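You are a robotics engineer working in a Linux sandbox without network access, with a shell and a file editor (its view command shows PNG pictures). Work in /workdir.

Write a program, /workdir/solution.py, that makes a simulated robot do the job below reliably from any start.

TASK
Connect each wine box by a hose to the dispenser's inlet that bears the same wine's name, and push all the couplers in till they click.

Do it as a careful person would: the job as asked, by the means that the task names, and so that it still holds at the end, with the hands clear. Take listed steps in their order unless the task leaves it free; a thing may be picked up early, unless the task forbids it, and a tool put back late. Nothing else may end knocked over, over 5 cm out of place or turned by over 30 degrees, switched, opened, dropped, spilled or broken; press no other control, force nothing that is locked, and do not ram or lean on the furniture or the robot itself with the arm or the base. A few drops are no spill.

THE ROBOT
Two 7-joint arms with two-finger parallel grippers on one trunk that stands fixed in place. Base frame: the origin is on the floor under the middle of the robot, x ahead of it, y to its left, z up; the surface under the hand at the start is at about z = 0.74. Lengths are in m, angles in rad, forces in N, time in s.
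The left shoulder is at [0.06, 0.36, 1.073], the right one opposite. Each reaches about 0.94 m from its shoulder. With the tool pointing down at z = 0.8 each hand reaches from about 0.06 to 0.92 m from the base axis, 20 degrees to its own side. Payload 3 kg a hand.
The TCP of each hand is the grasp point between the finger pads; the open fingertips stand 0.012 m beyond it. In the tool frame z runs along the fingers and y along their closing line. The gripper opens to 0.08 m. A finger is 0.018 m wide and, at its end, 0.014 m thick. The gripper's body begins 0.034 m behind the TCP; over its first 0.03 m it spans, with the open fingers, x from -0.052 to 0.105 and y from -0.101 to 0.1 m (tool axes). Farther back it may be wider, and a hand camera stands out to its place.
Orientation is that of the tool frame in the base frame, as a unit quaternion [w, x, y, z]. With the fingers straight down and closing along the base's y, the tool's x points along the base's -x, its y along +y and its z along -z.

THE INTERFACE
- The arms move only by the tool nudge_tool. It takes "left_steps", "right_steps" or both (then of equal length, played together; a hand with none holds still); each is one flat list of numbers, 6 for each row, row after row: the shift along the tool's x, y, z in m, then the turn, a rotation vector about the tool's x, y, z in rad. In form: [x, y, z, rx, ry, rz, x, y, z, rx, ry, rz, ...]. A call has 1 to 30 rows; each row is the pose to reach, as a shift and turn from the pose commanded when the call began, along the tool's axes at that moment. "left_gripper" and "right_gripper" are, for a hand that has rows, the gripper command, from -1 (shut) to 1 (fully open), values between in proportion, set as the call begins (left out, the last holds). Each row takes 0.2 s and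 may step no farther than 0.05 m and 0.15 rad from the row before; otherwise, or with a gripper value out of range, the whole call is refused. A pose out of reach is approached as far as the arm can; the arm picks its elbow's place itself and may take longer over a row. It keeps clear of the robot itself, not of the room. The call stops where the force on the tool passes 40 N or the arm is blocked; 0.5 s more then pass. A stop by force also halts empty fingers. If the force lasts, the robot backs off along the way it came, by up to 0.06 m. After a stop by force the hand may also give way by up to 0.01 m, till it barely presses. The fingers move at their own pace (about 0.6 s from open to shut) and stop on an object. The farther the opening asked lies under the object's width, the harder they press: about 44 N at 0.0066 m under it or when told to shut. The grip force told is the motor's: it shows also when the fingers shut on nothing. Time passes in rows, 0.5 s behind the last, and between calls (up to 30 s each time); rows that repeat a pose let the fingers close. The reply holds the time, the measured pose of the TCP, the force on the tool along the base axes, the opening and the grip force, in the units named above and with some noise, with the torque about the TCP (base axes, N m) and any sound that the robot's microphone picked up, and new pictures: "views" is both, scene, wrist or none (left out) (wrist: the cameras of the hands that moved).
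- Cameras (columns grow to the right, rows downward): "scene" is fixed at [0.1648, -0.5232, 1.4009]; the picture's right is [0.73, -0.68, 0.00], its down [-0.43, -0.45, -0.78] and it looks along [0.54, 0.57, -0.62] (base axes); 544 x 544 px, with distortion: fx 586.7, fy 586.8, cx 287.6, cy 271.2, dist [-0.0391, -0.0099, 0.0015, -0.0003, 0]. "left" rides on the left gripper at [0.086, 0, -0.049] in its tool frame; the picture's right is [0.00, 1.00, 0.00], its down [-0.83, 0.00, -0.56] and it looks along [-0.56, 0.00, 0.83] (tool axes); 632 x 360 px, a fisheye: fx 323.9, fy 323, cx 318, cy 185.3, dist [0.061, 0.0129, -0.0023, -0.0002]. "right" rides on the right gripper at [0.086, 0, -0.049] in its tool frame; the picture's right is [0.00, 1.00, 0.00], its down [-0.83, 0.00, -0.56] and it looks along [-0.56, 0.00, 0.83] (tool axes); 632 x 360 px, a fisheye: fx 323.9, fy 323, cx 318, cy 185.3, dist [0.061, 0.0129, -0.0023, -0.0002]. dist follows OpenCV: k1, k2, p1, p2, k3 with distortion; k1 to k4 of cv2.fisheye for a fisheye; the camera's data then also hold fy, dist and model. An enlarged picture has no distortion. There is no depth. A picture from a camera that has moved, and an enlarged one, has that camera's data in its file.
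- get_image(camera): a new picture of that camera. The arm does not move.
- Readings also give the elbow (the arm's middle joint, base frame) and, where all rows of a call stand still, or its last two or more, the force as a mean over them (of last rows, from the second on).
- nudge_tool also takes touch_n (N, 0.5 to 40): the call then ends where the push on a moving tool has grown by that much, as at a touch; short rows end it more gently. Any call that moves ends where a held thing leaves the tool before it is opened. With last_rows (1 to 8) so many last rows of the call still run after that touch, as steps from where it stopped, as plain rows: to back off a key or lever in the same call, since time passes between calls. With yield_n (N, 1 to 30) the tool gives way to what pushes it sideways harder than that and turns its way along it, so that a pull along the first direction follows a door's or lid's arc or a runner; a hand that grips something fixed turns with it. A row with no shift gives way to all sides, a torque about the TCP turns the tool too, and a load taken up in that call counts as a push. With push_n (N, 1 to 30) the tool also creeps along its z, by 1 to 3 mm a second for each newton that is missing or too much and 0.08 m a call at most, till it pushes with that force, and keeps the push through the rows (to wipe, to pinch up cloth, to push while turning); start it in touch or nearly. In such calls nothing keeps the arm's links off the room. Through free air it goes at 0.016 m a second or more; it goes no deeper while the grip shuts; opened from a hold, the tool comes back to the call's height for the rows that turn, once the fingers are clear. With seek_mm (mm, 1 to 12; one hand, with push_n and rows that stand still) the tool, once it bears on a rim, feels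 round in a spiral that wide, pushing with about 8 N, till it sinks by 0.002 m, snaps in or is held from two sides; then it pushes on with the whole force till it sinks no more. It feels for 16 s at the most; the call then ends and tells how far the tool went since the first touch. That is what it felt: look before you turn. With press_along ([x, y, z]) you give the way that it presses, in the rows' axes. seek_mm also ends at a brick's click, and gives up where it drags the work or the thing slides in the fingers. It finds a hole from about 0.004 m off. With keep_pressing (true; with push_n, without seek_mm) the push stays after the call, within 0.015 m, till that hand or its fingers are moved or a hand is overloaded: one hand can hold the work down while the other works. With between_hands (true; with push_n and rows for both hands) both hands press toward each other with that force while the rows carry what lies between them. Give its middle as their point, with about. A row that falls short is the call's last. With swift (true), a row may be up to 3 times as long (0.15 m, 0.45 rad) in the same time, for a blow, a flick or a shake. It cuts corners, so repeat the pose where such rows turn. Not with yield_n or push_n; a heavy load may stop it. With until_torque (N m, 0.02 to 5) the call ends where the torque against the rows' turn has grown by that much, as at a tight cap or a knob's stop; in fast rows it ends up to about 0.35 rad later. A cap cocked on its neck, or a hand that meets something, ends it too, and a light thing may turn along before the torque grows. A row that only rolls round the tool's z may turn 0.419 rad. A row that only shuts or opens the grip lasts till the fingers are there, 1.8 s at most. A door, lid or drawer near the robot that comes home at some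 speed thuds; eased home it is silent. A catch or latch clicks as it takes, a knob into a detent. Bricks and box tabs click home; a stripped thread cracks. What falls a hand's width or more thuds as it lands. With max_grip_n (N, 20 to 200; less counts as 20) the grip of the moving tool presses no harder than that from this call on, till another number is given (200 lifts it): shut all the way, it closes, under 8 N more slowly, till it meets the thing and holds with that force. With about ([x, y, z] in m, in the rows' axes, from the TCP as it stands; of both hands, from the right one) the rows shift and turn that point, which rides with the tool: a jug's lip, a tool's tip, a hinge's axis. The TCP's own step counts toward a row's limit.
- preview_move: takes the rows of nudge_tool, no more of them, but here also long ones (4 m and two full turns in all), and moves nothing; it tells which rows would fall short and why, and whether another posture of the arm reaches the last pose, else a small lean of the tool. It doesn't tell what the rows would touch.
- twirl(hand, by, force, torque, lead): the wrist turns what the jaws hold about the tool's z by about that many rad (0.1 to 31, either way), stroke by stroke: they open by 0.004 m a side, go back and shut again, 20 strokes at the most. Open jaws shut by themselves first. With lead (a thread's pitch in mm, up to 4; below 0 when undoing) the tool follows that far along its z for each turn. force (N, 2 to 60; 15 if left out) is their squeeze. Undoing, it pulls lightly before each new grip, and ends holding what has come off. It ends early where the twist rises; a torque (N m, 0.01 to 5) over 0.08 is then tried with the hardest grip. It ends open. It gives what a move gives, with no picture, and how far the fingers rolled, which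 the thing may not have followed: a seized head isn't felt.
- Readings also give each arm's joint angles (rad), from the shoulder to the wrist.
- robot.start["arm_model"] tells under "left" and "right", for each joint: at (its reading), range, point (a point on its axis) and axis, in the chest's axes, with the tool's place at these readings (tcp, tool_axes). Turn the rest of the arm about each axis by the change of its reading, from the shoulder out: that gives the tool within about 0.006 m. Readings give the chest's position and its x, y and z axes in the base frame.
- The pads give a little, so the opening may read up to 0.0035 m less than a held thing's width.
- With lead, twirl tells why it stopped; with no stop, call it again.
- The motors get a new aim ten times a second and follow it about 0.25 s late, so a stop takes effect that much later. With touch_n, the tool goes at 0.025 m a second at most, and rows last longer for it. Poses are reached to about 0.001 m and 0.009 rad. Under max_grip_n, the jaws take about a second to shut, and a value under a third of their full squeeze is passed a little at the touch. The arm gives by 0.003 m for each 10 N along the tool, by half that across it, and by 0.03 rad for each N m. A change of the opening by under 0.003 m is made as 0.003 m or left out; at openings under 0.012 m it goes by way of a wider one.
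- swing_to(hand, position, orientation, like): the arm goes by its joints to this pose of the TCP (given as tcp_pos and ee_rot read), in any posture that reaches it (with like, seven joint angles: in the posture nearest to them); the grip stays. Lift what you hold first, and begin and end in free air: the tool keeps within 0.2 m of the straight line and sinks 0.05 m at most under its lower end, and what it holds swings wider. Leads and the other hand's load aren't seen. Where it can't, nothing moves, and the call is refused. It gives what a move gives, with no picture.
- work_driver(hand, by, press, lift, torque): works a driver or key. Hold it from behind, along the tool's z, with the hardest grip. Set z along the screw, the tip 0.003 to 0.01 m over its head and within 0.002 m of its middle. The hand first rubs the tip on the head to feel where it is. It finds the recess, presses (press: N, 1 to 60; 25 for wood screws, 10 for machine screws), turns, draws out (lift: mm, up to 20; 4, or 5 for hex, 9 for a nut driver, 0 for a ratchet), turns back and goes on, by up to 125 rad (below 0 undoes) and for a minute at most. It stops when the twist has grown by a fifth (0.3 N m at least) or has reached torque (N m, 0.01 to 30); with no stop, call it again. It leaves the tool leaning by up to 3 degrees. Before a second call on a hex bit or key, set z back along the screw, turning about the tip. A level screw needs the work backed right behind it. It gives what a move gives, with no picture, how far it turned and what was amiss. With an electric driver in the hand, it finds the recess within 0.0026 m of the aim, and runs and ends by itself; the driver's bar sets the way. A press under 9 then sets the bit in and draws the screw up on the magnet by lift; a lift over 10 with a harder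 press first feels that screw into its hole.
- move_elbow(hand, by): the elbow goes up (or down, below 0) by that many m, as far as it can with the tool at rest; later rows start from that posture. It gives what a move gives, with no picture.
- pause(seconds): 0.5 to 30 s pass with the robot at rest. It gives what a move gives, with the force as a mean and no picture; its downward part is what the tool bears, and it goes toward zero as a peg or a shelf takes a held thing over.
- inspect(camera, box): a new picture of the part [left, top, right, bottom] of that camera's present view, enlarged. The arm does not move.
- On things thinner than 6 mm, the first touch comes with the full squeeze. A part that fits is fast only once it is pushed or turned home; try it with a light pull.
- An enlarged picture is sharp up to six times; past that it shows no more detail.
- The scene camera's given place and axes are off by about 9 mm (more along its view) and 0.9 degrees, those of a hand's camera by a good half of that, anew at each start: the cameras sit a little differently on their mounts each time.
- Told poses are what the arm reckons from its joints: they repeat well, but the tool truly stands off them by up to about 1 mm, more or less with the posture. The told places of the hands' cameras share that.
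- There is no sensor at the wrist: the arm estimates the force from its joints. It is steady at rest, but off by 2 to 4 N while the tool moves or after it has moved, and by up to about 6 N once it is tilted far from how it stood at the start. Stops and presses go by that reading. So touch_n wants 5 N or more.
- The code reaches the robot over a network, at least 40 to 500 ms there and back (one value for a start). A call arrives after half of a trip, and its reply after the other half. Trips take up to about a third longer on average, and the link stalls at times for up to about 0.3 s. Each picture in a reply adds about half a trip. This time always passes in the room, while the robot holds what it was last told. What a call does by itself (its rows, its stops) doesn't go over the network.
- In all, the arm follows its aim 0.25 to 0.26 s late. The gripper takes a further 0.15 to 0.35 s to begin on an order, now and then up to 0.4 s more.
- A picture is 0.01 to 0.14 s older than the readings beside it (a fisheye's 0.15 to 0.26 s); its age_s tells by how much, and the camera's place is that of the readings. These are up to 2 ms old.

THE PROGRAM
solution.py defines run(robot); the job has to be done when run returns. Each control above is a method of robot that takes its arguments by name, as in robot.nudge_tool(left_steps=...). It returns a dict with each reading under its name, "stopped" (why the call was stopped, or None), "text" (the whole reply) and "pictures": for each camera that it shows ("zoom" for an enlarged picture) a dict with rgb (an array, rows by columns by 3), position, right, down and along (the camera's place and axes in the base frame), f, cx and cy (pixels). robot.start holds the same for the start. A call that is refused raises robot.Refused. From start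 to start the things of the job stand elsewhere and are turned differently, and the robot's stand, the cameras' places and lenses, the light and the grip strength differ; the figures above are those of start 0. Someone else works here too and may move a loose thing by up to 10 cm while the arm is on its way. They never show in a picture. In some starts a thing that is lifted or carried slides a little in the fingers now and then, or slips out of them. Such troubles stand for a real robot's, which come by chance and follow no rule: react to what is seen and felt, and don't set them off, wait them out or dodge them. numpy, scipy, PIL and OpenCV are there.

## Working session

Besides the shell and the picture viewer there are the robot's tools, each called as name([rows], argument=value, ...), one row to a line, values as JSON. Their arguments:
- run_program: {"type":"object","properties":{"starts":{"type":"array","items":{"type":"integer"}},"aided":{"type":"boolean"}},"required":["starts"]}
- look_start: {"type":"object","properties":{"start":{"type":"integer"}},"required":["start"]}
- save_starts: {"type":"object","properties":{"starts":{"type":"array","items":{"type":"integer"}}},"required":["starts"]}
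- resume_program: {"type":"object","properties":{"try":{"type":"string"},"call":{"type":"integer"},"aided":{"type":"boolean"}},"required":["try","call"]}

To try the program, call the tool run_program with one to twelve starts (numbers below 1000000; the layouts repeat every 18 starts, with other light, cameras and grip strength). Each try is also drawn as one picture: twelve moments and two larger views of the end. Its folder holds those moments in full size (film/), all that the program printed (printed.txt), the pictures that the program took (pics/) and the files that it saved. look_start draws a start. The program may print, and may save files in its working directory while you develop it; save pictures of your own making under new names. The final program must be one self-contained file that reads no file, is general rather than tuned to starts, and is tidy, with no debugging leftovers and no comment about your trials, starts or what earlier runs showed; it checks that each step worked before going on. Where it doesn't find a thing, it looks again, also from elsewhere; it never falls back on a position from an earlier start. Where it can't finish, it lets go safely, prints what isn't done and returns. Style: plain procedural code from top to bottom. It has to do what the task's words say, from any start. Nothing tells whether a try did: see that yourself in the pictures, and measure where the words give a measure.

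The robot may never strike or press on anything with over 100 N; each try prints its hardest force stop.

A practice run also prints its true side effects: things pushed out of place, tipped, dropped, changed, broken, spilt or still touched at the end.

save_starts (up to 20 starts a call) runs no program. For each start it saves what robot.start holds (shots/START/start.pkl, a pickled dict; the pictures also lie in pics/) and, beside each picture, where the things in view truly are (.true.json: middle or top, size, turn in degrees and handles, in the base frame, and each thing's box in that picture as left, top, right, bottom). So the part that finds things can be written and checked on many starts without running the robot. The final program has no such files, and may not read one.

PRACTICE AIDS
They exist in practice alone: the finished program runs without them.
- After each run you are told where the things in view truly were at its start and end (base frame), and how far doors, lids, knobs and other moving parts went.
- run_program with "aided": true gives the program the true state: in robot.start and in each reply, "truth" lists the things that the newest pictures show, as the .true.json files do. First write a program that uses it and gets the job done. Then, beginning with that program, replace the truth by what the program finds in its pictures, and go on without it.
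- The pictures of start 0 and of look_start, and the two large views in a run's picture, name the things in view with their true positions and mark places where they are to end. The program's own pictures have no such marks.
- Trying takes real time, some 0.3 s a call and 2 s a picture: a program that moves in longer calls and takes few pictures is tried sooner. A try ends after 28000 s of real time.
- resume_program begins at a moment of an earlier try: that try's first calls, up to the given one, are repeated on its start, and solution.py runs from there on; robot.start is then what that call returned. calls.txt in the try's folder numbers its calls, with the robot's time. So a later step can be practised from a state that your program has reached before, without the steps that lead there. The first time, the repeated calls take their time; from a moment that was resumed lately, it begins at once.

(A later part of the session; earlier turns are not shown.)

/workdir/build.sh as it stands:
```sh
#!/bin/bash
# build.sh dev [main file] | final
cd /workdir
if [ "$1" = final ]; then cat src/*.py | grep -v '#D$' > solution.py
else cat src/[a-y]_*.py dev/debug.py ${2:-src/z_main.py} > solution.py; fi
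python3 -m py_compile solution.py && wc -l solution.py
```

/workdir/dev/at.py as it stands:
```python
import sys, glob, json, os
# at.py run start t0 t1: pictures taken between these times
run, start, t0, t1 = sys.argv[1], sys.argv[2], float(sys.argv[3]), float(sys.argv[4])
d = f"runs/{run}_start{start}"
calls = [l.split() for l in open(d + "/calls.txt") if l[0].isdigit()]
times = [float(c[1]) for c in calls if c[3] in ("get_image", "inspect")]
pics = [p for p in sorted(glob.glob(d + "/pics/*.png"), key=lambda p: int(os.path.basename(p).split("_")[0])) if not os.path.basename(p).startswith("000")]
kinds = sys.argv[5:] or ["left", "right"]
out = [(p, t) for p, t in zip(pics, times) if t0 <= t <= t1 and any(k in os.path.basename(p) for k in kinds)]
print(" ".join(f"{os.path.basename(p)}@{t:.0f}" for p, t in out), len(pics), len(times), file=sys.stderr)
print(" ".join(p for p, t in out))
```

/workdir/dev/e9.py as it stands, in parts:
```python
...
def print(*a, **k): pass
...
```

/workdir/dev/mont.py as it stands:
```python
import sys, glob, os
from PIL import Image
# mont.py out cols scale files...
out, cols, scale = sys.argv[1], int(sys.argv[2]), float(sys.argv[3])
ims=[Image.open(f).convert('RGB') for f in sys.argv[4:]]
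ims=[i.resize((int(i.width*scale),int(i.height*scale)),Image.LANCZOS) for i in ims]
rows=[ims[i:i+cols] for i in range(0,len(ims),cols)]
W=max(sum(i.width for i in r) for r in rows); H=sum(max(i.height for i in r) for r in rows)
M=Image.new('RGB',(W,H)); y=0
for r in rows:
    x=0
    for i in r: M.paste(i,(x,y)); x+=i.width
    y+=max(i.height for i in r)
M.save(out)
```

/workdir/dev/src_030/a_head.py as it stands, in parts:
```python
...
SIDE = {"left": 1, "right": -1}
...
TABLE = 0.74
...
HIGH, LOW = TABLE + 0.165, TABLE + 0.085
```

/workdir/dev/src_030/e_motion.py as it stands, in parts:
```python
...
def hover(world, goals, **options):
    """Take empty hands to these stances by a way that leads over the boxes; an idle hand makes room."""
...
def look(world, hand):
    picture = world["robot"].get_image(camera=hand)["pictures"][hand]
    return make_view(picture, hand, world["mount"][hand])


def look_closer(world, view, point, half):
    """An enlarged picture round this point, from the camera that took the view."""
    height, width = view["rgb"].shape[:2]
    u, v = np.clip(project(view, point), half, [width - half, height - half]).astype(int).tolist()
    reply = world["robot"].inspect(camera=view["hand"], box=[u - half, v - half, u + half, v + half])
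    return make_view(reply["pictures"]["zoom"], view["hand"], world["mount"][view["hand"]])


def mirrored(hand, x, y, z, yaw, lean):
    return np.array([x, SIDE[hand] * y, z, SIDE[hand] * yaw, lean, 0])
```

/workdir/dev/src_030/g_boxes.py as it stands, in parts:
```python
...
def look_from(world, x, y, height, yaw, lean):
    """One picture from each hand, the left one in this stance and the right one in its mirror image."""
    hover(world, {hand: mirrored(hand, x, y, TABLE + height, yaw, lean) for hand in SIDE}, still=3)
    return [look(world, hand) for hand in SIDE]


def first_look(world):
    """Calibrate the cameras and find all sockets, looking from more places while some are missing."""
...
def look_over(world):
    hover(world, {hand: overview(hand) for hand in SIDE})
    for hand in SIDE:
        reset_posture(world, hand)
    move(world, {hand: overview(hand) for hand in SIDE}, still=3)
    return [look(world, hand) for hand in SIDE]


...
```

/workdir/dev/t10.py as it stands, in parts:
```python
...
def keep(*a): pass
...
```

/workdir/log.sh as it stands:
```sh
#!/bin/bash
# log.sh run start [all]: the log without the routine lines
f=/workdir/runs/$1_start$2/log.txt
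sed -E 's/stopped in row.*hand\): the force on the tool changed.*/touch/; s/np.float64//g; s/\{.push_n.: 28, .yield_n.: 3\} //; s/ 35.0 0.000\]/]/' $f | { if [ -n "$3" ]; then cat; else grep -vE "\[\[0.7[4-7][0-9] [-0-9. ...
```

```bash
cd /workdir; for s in 134 128; do echo "== $s"; W=190 ./log.sh 033 $s | grep -av "grip left tip\|grip right tip" | cut -c1-200 | head -110; done
```

```text
== 134
   67 === pair [0.265 0.154]
   67 offers [(6.2 l [68 28]) (7.6 l [74 40]) (8.9 r [73 -31]) (10.3 r [75 -19]) (12.8 l [58 24]) (14.3 r [65 -35]) (19.0 l [64 44]) (20.5 r [67 -15])]
   75 grasp left [0.680 0.270 0.756 93.0] gap 0.034 cost 0.761 twist -15.0 pull 0
  106 drawn to [0.620 0.475] moved [[0.701 -0.097 -84.0]] length [0.578] (1.5 0) [0.700 -1.9 -1.4]
  110 grasp right [0.701 -0.093 0.761 -64.0 42.0 0.000] gap 0.034 cost 5.9 twist 20.0 pull 0
  121    ! right [[0.702 -0.092 0.762 -64.1 42.3 0.249]] stopped in row 1 (right hand): the force on the tool passed its limit  [] []
  123    ! right [[0.702 -0.093 0.905 -64.3 42.1 0.170]]  [heard: thud] []
  125 grasp right [0.680 -0.094 0.761 -83.0] gap 0.027 cost 6.5 twist 0.000 pull 0
  218 push short -12.5 [1.3 24.9 1.8] [-26.0 0.600 4.0] heard: snap
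  230 === pair [0.084 -0.181]
  230 offers [(0.600 r [65 -35]) (1.0 r [67 -15]) (5.6 l [58 24]) (6.1 l [64 44]) (6.8 l [78 50]) (7.0 r [78 2])]
  238 grasp right [0.650 -0.344 0.756 -81.0] gap 0.027 cost 0.270 twist 0.000 pull 0
  265 drawn to [0.620 -0.475] moved [[0.593 0.101 90.0]] length [0.577] (0.270 0) [-1.9 1.5 0.000]
  270 grasp left [0.594 0.096 0.756 93.0] gap 0.027 cost 0.270 twist 0.000 pull 0
  365 === pair [-0.056 -0.311]
  365 offers [(6.0 l [78 50]) (7.8 r [67 -15]) (10.3 l [64 44])]
  371 grasp left [0.771 0.501 0.756 11.0] gap 0.045 cost 1.2 twist -20.0 pull 0
  397 drawn to [0.735 0.561] moved [[0.773 0.053 -67.0]] length [0.509] False [0.300 -0.800 0.700]
  399 drawn to [0.720 0.586] moved [[0.774 0.076 -59.0]] length [0.512] False [0.300 -2.4 -0.400]
  404 drawn to [0.704 0.611] moved [[0.773 0.103 -54.0]] length [0.513] False [0.900 -2.6 -0.900]
  406 drawn to [0.690 0.636] moved [[0.765 0.121 -53.0]] length [0.520] False [1.5 -1.6 1.5]
  411 drawn to [0.660 0.686] moved [[0.668 0.197 -48.0]] length [0.489] False [1.1 -1.9 1.7]
  413 lay down left [0.650 0.579 30.0]
  431 === pair [-0.056 -0.311]
  436 offers [(11.3 l [65 59]) (13.3 r [67 19]) (14.9 r [67 -15]) (17.2 l [64 44])]
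  440 grasp left [0.643 0.583 0.756 25.0] gap 0.027 cost 0.270 twist 0.000 pull 0
  476 lay down left [0.620 0.580 75.0]
  495 === pair [-0.055 -0.311]
  495 offers [(8.6 l [63 59]) (12.7 r [67 -15]) (15.0 l [64 44]) (17.0 r [68 9])]
  502 grasp left [0.622 0.581 0.756 61.0] gap 0.027 cost 0.270 twist 0.000 pull 0
  525 drawn to [0.620 0.616] moved [[0.675 0.085 -42.0]] length [0.534] False [0.600 -2.0 0.200]
  527 drawn to [0.620 0.641] moved [[0.666 0.080 -60.0]] length [0.563] (5.0 0.054) [0.900 -2.8 0.800]
  530 drawn to [0.620 0.666] moved [[0.663 0.095 -73.0]] length [0.573] (5.8 0.042) [0.200 -2.1 0.200]
  532 drawn to [0.620 0.691] moved [[0.665 0.121 -68.0]] length [0.572] (4.5 0) [-2.2 -2.4 -0.900]
  536 grasp right [0.660 0.123 0.761 -49.0] gap 0.034 cost 5.2 twist 20.0 pull 0
  548 lay down left [0.620 0.580 75.0]
  601 drawn to [0.620 -0.576] moved [[0.552 -0.001 93.0]] length [0.579] (3.0 0) [0.500 -0.100 2.7]
  605 drawn to [0.620 -0.601] moved [[0.546 -0.027 92.0]] length [0.579] (11.4 0.034) [0.700 0.000 2.7]
  608 drawn to [0.620 -0.626] moved [[0.544 -0.051 93.0]] length [0.579] (1.3 0) [0.700 -0.200 0.800]
  613 grasp left [0.550 -0.123 0.756 80.0] gap 0.034 cost 8.0 twist -15.0 pull 0.072
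  627    ! left [[0.552 -0.156 0.757 80.1 35.0 -0.108]]  [] [far as the arm can: row 8 (row 8: the arm is stretched; short by 0.005 m and 0.0 rad)]
  643 lay down right [0.620 -0.480 -75.0]
  658    ! right [[0.620 -0.476 0.763 -75.2 34.9 -0.134]] touch
  661    ! right [[0.619 -0.476 0.904 -75.3 34.9 -0.287]]  [heard: thud, thud] []
  667 === pair [-0.055 -0.311]
  672 offers [(7.8 r [67 -15]) (10.2 l [64 44])]
  677 grasp right [0.666 -0.115 0.756 -82.0] gap 0.027 cost 4.7 twist 0.000 pull 0.024
  695 grasp right [0.666 -0.123 0.756 -97.0] gap 0.034 cost 3.6 twist -15.0 pull 0
  733 drawn to [0.620 -0.526] moved [[0.635 0.053 86.0]] length [0.579] (4.7 0.038) [-0.500 0.100 1.8]
  736 drawn to [0.620 -0.551] moved [[0.629 0.026 85.0]] length [0.577] (0.270 0) [0.300 1.4 1.7]
  740 grasp left [0.628 0.022 0.756 82.0] gap 0.027 cost 0.270 twist 0.000 pull 0
  842 === pair [0.409 0.015]
  846 offers []
  851 === pair [0.410 0.014]
  856 offers []
  861 === pair [0.409 0.014]
  865 offers []
  870 === pair [0.410 0.015]
  874 offers []
== 128
   65 === pair [0.179 0.054]
   65 offers [(10.1 l [65 28]) (11.7 r [52 -28]) (12.9 l [69 38]) (15.5 r [74 -21]) (17.4 r [69 -44]) (17.4 l [64 16]) (18.4 r [63 -47]) (18.6 l [77 6])]
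   72 grasp left [0.646 0.271 0.756 96.0] gap 0.027 cost 0.270 twist 0.000 pull 0
  100 drawn to [0.620 0.475] moved [[0.559 -0.099 -106.0] [0.597 -0.321 -84.0] [0.690 -0.366 -81.0] [0.598 0.231 91.0]] length [0.577 0.796 0.844 0.245] (1.4 0) [-2.2 0.400 -1.8]
  105 grasp right [0.560 -0.094 0.756 -137.0] gap 0.034 cost 3.9 twist -30.0 pull 0
  116    ! right [[0.560 -0.093 0.758 -136.6 35.2 0.414]] stopped in row 1 (right hand): the force on the tool passed its limit  [] []
  119 grasp right [0.559 -0.092 0.761 -111.0] gap 0.027 cost 9.3 twist 0.000 pull 0
  220 === pair [-0.016 -0.276]
  224 offers [(22.0 r [68 -32]) (24.0 r [74 -19]) (24.6 r [66 -21]) (27.7 l [69 39]) (28.9 l [57 21])]
  229 grasp right [0.677 -0.320 0.756 -86.0] gap 0.027 cost 0.270 twist 0.000 pull 0
  260 drawn to [0.620 -0.557] moved [[0.655 0.016 93.0]] length [0.574] (0.270 0) [1.4 1.9 -1.6]
  265 grasp left [0.656 0.010 0.756 92.0] gap 0.027 cost 0.270 twist 0.000 pull 0
  353 === pair [-0.156 -0.409]
  353 offers [(11.2 r [74 -19]) (13.8 r [61 -15]) (14.7 l [69 39])]
  360 grasp right [0.729 -0.191 0.756 -38.0 42.0 0.000] gap 0.080 cost 4.1 twist 50.0 pull 0
  373 grip gap 0.032
  373 lay down right [0.670 -0.195 -40.0]
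  387 grasp right [0.667 -0.196 0.756 -100.0] gap 0.027 cost 0.270 twist 0.000 pull 0
  426 drawn to [0.620 -0.626] moved [[0.710 -0.055 80.0]] length [0.577] (9.0 0.028) [0.800 2.0 -2.5]
  428 drawn to [0.620 -0.651] moved [[0.703 -0.078 80.0]] length [0.578] (7.7 0) [0.600 1.9 -1.3]
  431 grasp left [0.697 -0.082 0.761 50.0] gap 0.045 cost 7.7 twist -30.0 pull 0
  464    ! left [[0.767 -0.155 0.805 -5.6 26.7 -6.0]]  [] [far as the arm can: row 2 (row 2: the arm is stretched; short by 0.0 m and 0.0 rad)]
  464 push short -10.3 [-5.6 26.7 -6.0] [-18.4 6.9 4.9] 
  464    ! left [[0.769 -0.155 0.806 -5.6 26.8 -6.1]]  [] [far as the arm can: row 1 (row 1: the arm is stretched; short by 0.0 m and 0.0 rad)]
  464 push short -11.4 [-5.6 26.8 -6.1] [-17.8 4.7 4.2] 
  465    ! left [[0.769 -0.155 0.806 -5.5 26.7 -6.1]]  [] [far as the arm can: row 1 (row 1: the arm is stretched; short by 0.0 m and 0.0 rad)]
  465 push short -11.7 [-5.5 26.7 -6.1] [-16.4 3.0 3.4] 
  466    ! left [[0.769 -0.155 0.806 -5.5 26.7 -6.1]]  [] [far as the arm can: row 1 (row 1: the arm is stretched; short by 0.0 m and 0.0 rad)]
  466 push short -11.7 [-5.5 26.7 -6.1] [-16.4 3.0 3.5] 
  468    ! left [[0.756 -0.152 0.810 -5.2 27.3 -6.5]] stopped in row 5 (left hand): the held thing left the tool; the comman [] []
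  468 lay down right [0.660 -0.581 -60.0]
  490 === pair [-0.156 -0.409]
  495 offers [(4.8 r [66 -59])]
  500 grasp right [0.654 -0.581 0.756 -57.0] gap 0.027 cost 0.270 twist 0.000 pull 0
  533 lay down right [0.620 -0.581 -75.0]
  549 === pair [-0.156 -0.408]
  553 offers [(5.7 r [62 -58])]
  559 grasp right [0.618 -0.578 0.756 -68.0] gap 0.027 cost 0.270 twist 0.000 pull 0
  591 lay down right [0.620 -0.581 -75.0]
  608 === pair [-0.156 -0.408]
  612 offers [(7.2 r [62 -58])]
  618 grasp right [0.618 -0.578 0.756 -78.0] gap 0.034 cost 3.5 twist -10.0 pull 0
  650 lay down right [0.620 -0.581 -75.0]
  666 === pair [-0.156 -0.408]
  670 offers [(9.3 r [62 -59])]
  675 grasp right [0.619 -0.579 0.756 -49.0] gap 0.034 cost 6.6 twist 15.0 pull 0
  708 lay down right [0.620 -0.581 -75.0]
  725 === pair [-0.156 -0.408]
  729 offers [(6.4 r [79 -12]) (11.1 r [62 -59]) (13.8 l [79 -12])]
  736 grasp right [0.730 -0.160 0.756 3.0] gap 0.027 cost 4.7 twist 0.000 pull 0.028
  750    ! right [[0.731 -0.160 0.790 3.1 33.6 -0.455]] stopped in row 3 (right hand): the force on the tool passed its limit  [] []
  751    ! right [[0.730 -0.167 0.811 2.1 33.5 -1.5]] stopped in row 3 (right hand): the force on the tool passed its limit  [] []
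  751 grasp right [0.715 -0.144 0.756 -1.0] gap 0.027 cost 4.9 twist 0.000 pull 0.033
  760    ! right [[0.715 -0.144 0.761 -0.937 35.0 -0.305]] touch
  764 grasp right [0.727 -0.139 0.756 11.0] gap 0.027 cost 7.9 twist 0.000 pull 0.034
  784 grasp right [0.666 -0.116 0.756 26.0] gap 0.027 cost 0.270 twist 0.000 pull 0
  824    ! left [[0.600 -0.066 0.945 0.149 35.3 -0.288]]  [heard: thud] []
  832 lay down right [0.620 -0.581 -75.0]
  844    ! right [[0.619 -0.577 0.905 -74.8 35.1 0.136]]  [heard: thud, thud] []
  848 === pair [-0.156 -0.408]
  852 offers []
  858 === pair [-0.156 -0.408]
  862 offers []
```

```bash
cd /workdir && python3 dev/at.py 033 134 100 232 left right >/tmp/l.txt; python3 dev/at.py 033 128 95 226 left right >/tmp/l2.txt; python3 dev/mont.py /tmp/m.png 3 1 $(cat /tmp/l.txt | tr ' ' '\n' | head -9) $(cat /tmp/l2.txt | tr ' ' '\n' | head -9); W=220 ./log.sh 033 134 all | awk '$1>=108 && $1<=140' | cut -c1-220;  W=220 ./log.sh 033 128 all | awk '$1>=103 && $1<=135' | cut -c1-220; grep -n -i "force" runs/033_start134/calls.txt | head -5; sed -n 60,75p runs/033_start134/calls.txt | cut -c1-200
```

```text
  110 look down right [0.701 -0.097 -84.0] found [0.701 -0.098 -84.0]
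  110 grasp right [0.701 -0.093 0.761 -64.0 42.0 0.000] gap 0.034 cost 5.9 twist 20.0 pull 0
  120 landed [-0.120 0.165 0.100]
  121    ! right [[0.702 -0.092 0.762 -64.1 42.3 0.249]] stopped in row 1 (right hand): the force on the tool passed its limit  [] []
  123    ! right [[0.702 -0.093 0.905 -64.3 42.1 0.170]]  [heard: thud] []
  125 look down right [0.701 -0.098 -84.0] found [0.683 -0.098 -83.0]
  125 grasp right [0.680 -0.094 0.761 -83.0] gap 0.027 cost 6.5 twist 0.000 pull 0
  135 landed [-0.462 0.153 0.100]
  138 grip right tip [31.3 -0.634 -13.2] way [-1.3 0.648] match 0.634 free 16.9 gap 16.1
  138 plug right [0.790 0.154 0.790] roll 12 room 0.021
  105 look down right [0.559 -0.099 -106.0] found [0.559 -0.098 -107.0]
  105 grasp right [0.560 -0.094 0.756 -137.0] gap 0.034 cost 3.9 twist -30.0 pull 0
  115 landed [-0.335 0.218 0.500]
  116    ! right [[0.560 -0.093 0.758 -136.6 35.2 0.414]] stopped in row 1 (right hand): the force on the tool passed its limit  [] []
  119 look down right [0.559 -0.098 -107.0] found [0.558 -0.097 -111.0]
  119 grasp right [0.559 -0.092 0.761 -111.0] gap 0.027 cost 9.3 twist 0.000 pull 0
  129 landed [-0.028 0.020 0.300]
  132 grip right tip [31.7 0.748 -10.7] way [1.8 1.8] match 0.588 free 17.3 gap 16.3
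  132 plug right [0.790 0.054 0.790] roll 0 room 0.020
60 138.3 s nudge_tool
61 138.5 s inspect
62 142.3 s nudge_tool
63 152.9 s nudge_tool
64 154.5 s nudge_tool
65 154.7 s get_image
66 155.1 s inspect
67 156.9 s get_image
68 157.2 s inspect
69 159.4 s nudge_tool
70 162.3 s nudge_tool
71 165.4 s nudge_tool
72 167.4 s nudge_tool
73 168.7 s nudge_tool
74 169.8 s nudge_tool
75 173.3 s nudge_tool057_right.png@103 059_right.png@106 062_right.png@110 071_right.png@125 086_right.png@157 104_left.png@210 118_left.png@231 119_right.png@231 140 140
055_right.png@98 057_right.png@100 060_right.png@105 068_right.png@119 084_right.png@149 102_left.png@200 116_left.png@220 117_right.png@220 120_left.png@224 121_right.png@224 137 137
```

View /tmp/m.png

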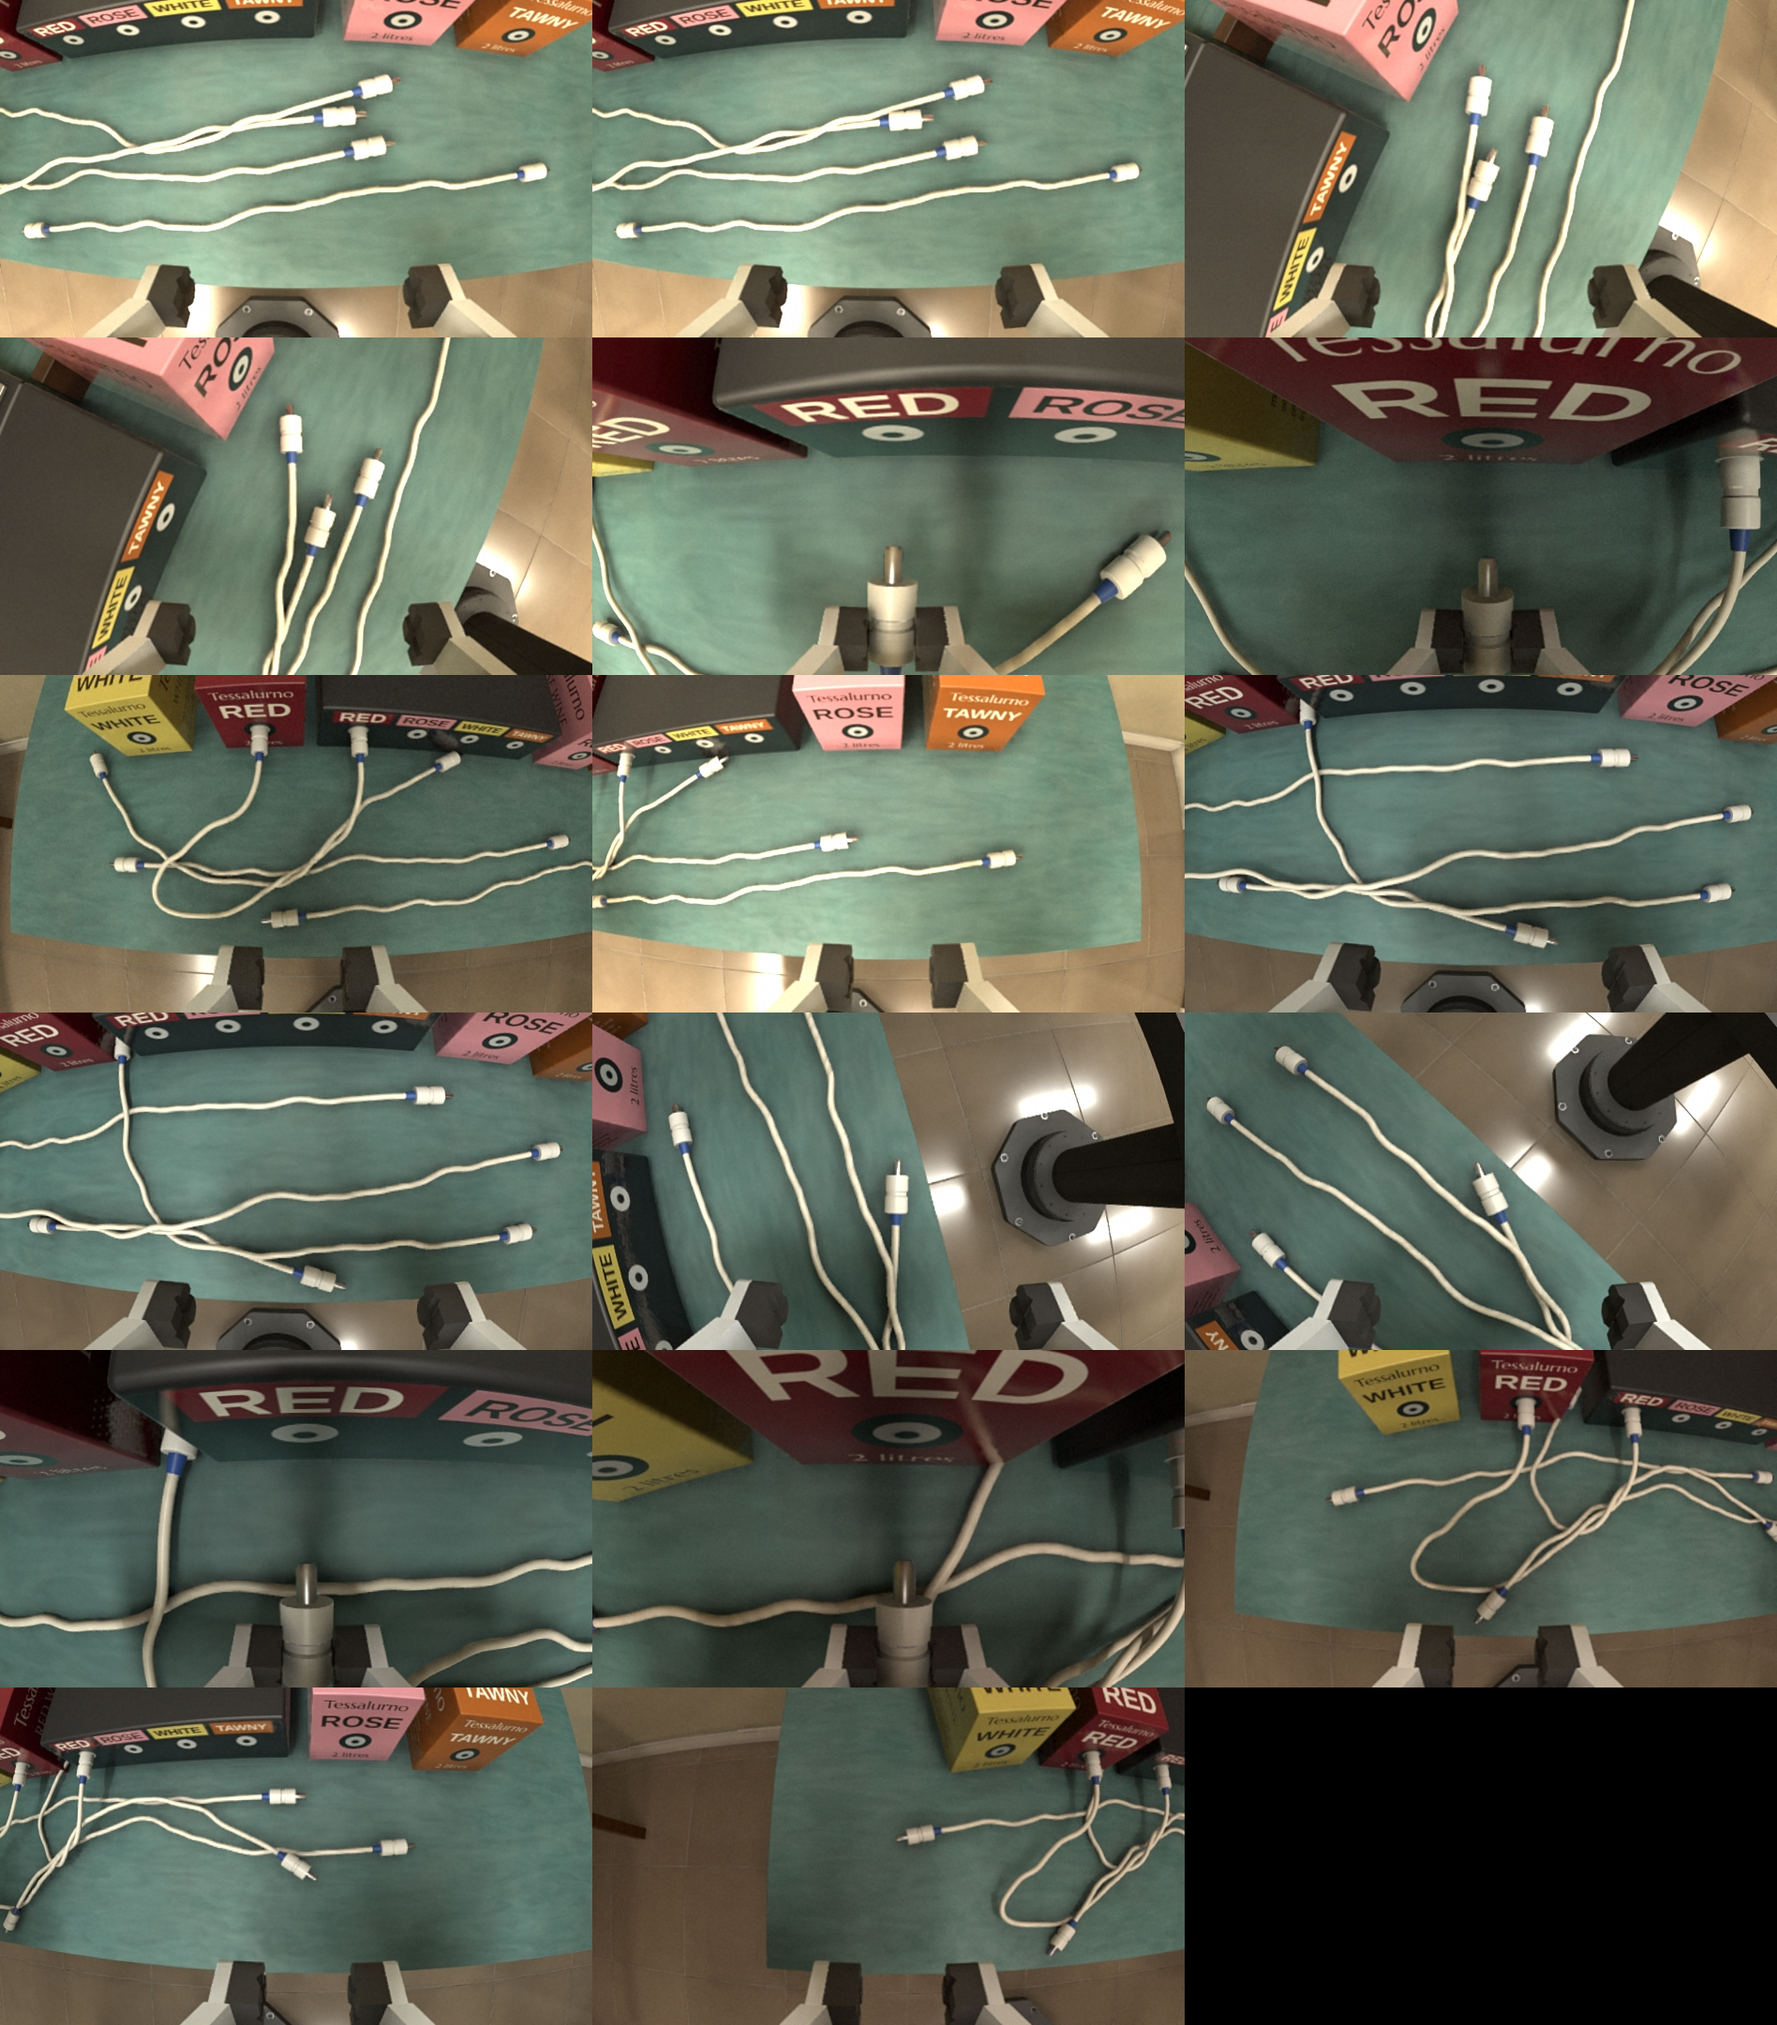

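```bash
cd /workdir && cat dev/t10.py dev/at.py; cat src/b_camera.py src/d_couplers.py; ls runs | tail -40 | tr '\n' ' '; python3 -c "
from PIL import Image; import glob
for f in sorted(glob.glob('runs/033_start134/pics/*zoom.png'))[:4]: print(f, Image.open(f).size)"
```

```text
exec(open('/workdir/dev/pics.py').read())
exec(open('/workdir/src/z_main.py').read())
import sys, time
def say(*a): pass
def keep(*a): pass
def world_of(run):
    w, v = first(run)
    w.update(sockets=locate_sockets(v[8:], 2), tried=[], now={h + '_finger_gap': 0 for h in SIDE}, spare=[], grip={}, held_at={}, heard='')
    w['pairs'] = pair_by_name(w['sockets'])
    return w, v
def pic(w, run, name):
    return load(f'/workdir/runs/{run}/pics/{name}.png', w['mount']['left' if 'left' in name else 'right'])
def show(p): return p and {k: (np.round(v, 3).tolist()) for k, v in p.items()}
import sys, glob, json, os
# at.py run start t0 t1: pictures taken between these times
run, start, t0, t1 = sys.argv[1], sys.argv[2], float(sys.argv[3]), float(sys.argv[4])
d = f"runs/{run}_start{start}"
calls = [l.split() for l in open(d + "/calls.txt") if l[0].isdigit()]
times = [float(c[1]) for c in calls if c[3] in ("get_image", "inspect")]
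pics = [p for p in sorted(glob.glob(d + "/pics/*.png"), key=lambda p: int(os.path.basename(p).split("_")[0])) if not os.path.basename(p).startswith("000")]
kinds = sys.argv[5:] or ["left", "right"]
out = [(p, t) for p, t in zip(pics, times) if t0 <= t <= t1 and any(k in os.path.basename(p) for k in kinds)]
print(" ".join(f"{os.path.basename(p)}@{t:.0f}" for p, t in out), len(pics), len(times), file=sys.stderr)
print(" ".join(p for p, t in out))


# ---------------------------------------------------------------- cameras

def unit(v):
    return v / np.maximum(np.linalg.norm(v, axis=-1, keepdims=True), 1e-12)


def heading(yaw):
    """The level unit vector at this many degrees from the base's x."""
    yaw = np.radians(yaw)
    return np.stack([np.cos(yaw), np.sin(yaw), 0 * yaw], -1)


def bearing(v):
    return np.degrees(np.arctan2(v[..., 1], v[..., 0]))


def wrap(angle, period=360):
    return (angle + period / 2) % period - period / 2


def make_view(picture, hand, mount):
    """A picture with its camera's place, corrected by how the camera truly sits on its mount."""
    view = dict(picture, hand=hand)
    view["told"] = np.array(picture["position"], float), np.array([picture[k] for k in ("right", "down", "along")])
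    view["rgb"] = np.asarray(picture["rgb"], np.float32)
    return remount(view, mount)


def remount(view, mount):
    place, axes = view["told"]
    view["place"] = place + mount[:3] @ axes
    view["axes"] = Rotation.from_rotvec(mount[3:]).as_matrix().T @ axes
    return view


def project(view, points):
    """Pixels of base-frame points; points behind the camera land outside the picture."""
    x, y, z = np.moveaxis((points - view["place"]) @ view["axes"].T, -1, 0)
    if view.get("model") == "fisheye":
        radius = np.hypot(x, y) + 1e-9
        angle = np.minimum(np.arctan2(radius, z), 1.5)
        scale = angle * np.polyval([*view["dist"][::-1], 1], angle ** 2) / radius
    else:
        scale = 1 / np.maximum(z, 1e-6)
    return np.stack([view["cx"] + view["f"] * x * scale, view["cy"] + view.get("fy", view["f"]) * y * scale], -1)


def at_height(view, point, height):
    """Where the line of sight to this point is at that height."""
    way = point - view["place"]
    return view["place"] + way * (height - view["place"][2]) / way[2]


def pick(image, pixels):
    """The image's values at these pixels, and which of them lie inside it."""
    inside = (pixels >= 0).all(-1) & (pixels <= [image.shape[1] - 1, image.shape[0] - 1]).all(-1)
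    flat = np.clip(pixels.reshape(-1, 2), -1, 2000).astype(np.float32)
    grid = np.resize(flat, (len(flat) // 1024 + 1, 1024, 2))
    values = cv2.remap(image, grid, None, cv2.INTER_LINEAR, borderMode=cv2.BORDER_REPLICATE)
    return values.reshape(-1, *image.shape[2:])[:len(flat)].reshape(pixels.shape[:-1] + image.shape[2:]), inside


def sample(view, points, image=None):
    return pick(view["rgb"] if image is None else image, project(view, points))


def contrast(view, curves, image, step):
    """The colour change across each point of base-frame curves; nought outside the picture."""
    pixels = project(view, curves)
    across = step * unit(np.gradient(pixels, axis=-2))[..., ::-1] * [1, -1]
    (near, near_in), (far, far_in) = pick(image, pixels + across), pick(image, pixels - across)
    return np.linalg.norm(near - far, axis=-1) * near_in * far_in


def descend(misfit, guess, steps, *fixed):
    """The least misfit near a guess, sought with first steps of these sizes."""
    options = {"initial_simplex": np.vstack([guess, guess + np.diag(steps)]), "xatol": 0.01}
    return minimize(misfit, guess, fixed, "Nelder-Mead", options=options).x


# ---------------------------------------------------------------- couplers

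def tints(view):
    """How much paler, bluer and warmer than the table top each pixel is."""
    red, green, blue = np.moveaxis(np.log(view["rgb"] + 8), -1, 0)
    image = np.dstack([red, blue - green, red - green])
    x, y = np.meshgrid(np.arange(0.55, 0.75, 0.005), np.arange(-0.5, 0.5, 0.005))
    values, inside = sample(view, np.stack([x, y, np.full_like(x, TABLE)], -1), image)
    return image - np.median(values[inside] if inside.any() else image.reshape(-1, 3), 0)


def on_table(poses, ahead, left):
    """Points at a lying coupler's height, ahead and to the left of poses [x, y, yaw]."""
    poses = np.asarray(poses, float)[..., None, :]
    points = ahead[..., None] * heading(poses[..., 2]) + left[..., None] * heading(poses[..., 2] + 90)
    return points + poses * [1, 1, 0] + (TABLE + BODY_RADIUS) * UP


def coupler_score(view, image, poses):
    """How much these poses look like a pale body on darker ground, how full it is, and how blue its collar."""
    def tint(ahead, left):
        grid = np.meshgrid(ahead, left)
        values, inside = sample(view, on_table(poses, grid[0].ravel() / 1000, grid[1].ravel() / 1000), image)
        return (values * inside.all(-1)[..., None, None]).reshape(-1, len(left), len(ahead), 3).mean(2)

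    along = np.linspace(-13, 13, 7)
    lines, flanks = tint(along, [-7, -4, 4, 7])[..., 0], tint(along, [-11, 11])[..., 0]
    ends = tint([-13, 13], [-6, 0, 6])[..., 0].mean(1) - tint([-17.5, 17.5], [-6, 6])[..., 0].mean(1)
    collar = tint([-22, -19], [-2, 2])[..., 1].mean(1)
    return 2 * (lines.mean(1) - flanks.mean(1)) + ends + collar, lines.min(1) - flanks.min(1), collar


def find_couplers(view):
    """Poses [x, y, yaw] of the bodies of the couplers in one picture; the pin points along yaw."""
    image = tints(view)
    x, y = np.meshgrid(np.arange(0.46, 0.88, 0.002), np.arange(-0.72, 0.72, 0.002), indexing="ij")
    values, inside = sample(view, np.stack([x, y, np.full_like(x, TABLE + BODY_RADIUS)], -1), image)
    blue = ndimage.gaussian_filter(values[..., 1] * inside, 1)
    steps = np.array(list(itertools.product(range(-2, 3), repeat=3)))
    fits = []
    for i, j in np.argwhere((blue > 0.15) & (blue == ndimage.maximum_filter(blue, 7))):
        yaws = np.arange(-180, 180, 6.0)
        poses = np.column_stack([[x[i, j], y[i, j]] + 0.02 * heading(yaws)[:, :2], yaws])
        for size in (2, 2, 1, 0.5, 0):
            score, fullness, collar = coupler_score(view, image, poses)
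            best = score.argmax()
            poses = poses[best] + size * steps * [0.0007, 0.0007, 2]
        if score[best] > 1.5 and fullness[best] > 0.45 and collar[best] > 0.25:
            fits.append((score[best], poses[0]))
    found = []
    for _, pose in sorted(fits, key=lambda fit: -fit[0]):
        if all(apart(pose, other) > 0.015 for other in found):
            found.append(pose)
    return found


def apart(one, other):
    """The level distance between two places or poses."""
    return np.hypot(one[0] - other[0], one[1] - other[1])


def held_outline():
    """Edges of a held coupler as its hand's camera sees them: ahead of its front, to the left and up."""
    def arc(ahead, radius, first, last):
        turn = np.radians(np.linspace(first, last, 16))
        return np.column_stack([np.linspace(*np.broadcast_to(ahead, 2), 16), radius * np.sin(turn), radius * np.cos(turn)])

    rim = [arc(0, BODY_RADIUS, *span) for span in ((-80, 0), (0, 80), (95, 150), (-150, -95))]
    flanks = [arc((-0.001, -0.008), BODY_RADIUS, turn, turn) for turn in (-84.7, 84.7)]
    pin = [arc(PIN_LENGTH, 0.0024, -60, 60)] + [arc((0.004, 0.01), PIN_RADIUS, turn, turn) for turn in (-88, 88)]
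    groove = [arc(ahead, BODY_RADIUS, -50, 50) for ahead in (-0.012, -0.017, -BODY_LENGTH)]
    return np.array(rim + flanks + pin + groove)


def fit_held(view, place, axes):
    """The held coupler's tip and direction in the tool's axes, and how well that fits the picture."""
    level = hand_axes(0, LEAN, 0).T
    outline = held_outline()

    def seat(offsets):
        turn = Rotation.from_euler("yz", offsets[..., 3:] * [-1, 1], degrees=True).as_matrix()
        middle = (offsets[..., :3] / 1000 + [GRIP_BACK, 0, -GRIP_RISE]) @ level.T
        return middle + BODY_LENGTH / 2 * (level @ turn)[..., 0], level @ turn

    def misfit(offsets, image, step, thin=1):
        front, frame = seat(offsets)
        curves = front[..., None, None, :] + np.einsum("...ij,cnj->...cni", frame, outline[:, ::thin])
        change = contrast(view, place + curves @ axes.T, image, step)
        return -(change / (change + 15)).mean((-1, -2))

    soft, sharp = (cv2.GaussianBlur(view["rgb"], (0, 0), blur) for blur in (3, 1))
    fits = []
    for pitch in range(-16, 17, 4):
        grid = np.array(list(itertools.product(np.arange(-9, 15, 0.5), (-0.6, 0, 0.6), np.arange(-6, 9.1, 1.5), [pitch], (-3, 0, 3))))
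        fits.append(descend(misfit, grid[misfit(grid, soft, 3, 3).argmin()], [0.3, 0.3, 1, 1.5, 1], soft, 3))
    best = sorted(fits, key=lambda fit: misfit(fit, sharp, 1))[:3]
    offsets = min([descend(misfit, fit, [0.1, 0.1, 0.3, 0.5, 0.3], sharp, 1) for fit in best], key=lambda fit: misfit(fit, sharp, 1))
    front, frame = seat(offsets)
    return front + PIN_LENGTH * frame[:, 0], frame[:, 0], -misfit(offsets, sharp, 1)
025_start0 025_start2 025_start3 025_start4 026_start108 026_start113 026_start114 026_start115 026_start116 026_start117 027_start113 028_start113 029_start116 030_start118 030_start119 030_start120 030_start121 030_start123 030_start124 030_start125 030_start135 031_start118 031_start121 031_start123 031_start125 032_start118 032_start121 032_start123 032_start125 033_start126 033_start127 033_start128 033_start129 033_start130 033_start131 033_start132 033_start133 033_start134 033_start139 033_start140 runs/033_start134/pics/052_zoom.png (632, 632)
runs/033_start134/pics/078_zoom.png (632, 632)
runs/033_start134/pics/085_zoom.png (632, 632)
runs/033_start134/pics/087_zoom.png (632, 632)
```

```bash
cd /workdir && cat > dev/zooms.py <<'EOF'


def run(robot):
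    world = {"robot": robot, "now": robot.start, "heard": "", "mount": {hand: np.zeros(6) for hand in SIDE},
             "sockets": [], "pairs": [], "grip": {}, "held_at": {}, "spare": [], "tried": []}
    first_look(world)
    views = look_over(world)
    zooms = [look_closer(world, view, np.array([0.65, SIDE[view["hand"]] * y, TABLE]), 130) for view in views for y in (0.11, 0.33)]
    near = []
    for y in (0.36, 0.2):
        near += look_from(world, 0.61, y, 0.165, 0, 35)
    for hand in SIDE:
        hover(world, {hand: mirrored(hand, 0.61, 0.06, HIGH, 0, 35)}, still=3)
        near.append(look(world, hand))
    keep("zooms", *views, *zooms, *near, [{k: v for k, v in s.items() if k != "views"} for s in world["sockets"]])
EOF
./build.sh dev dev/zooms.py
```

```text
1218 solution.py
```

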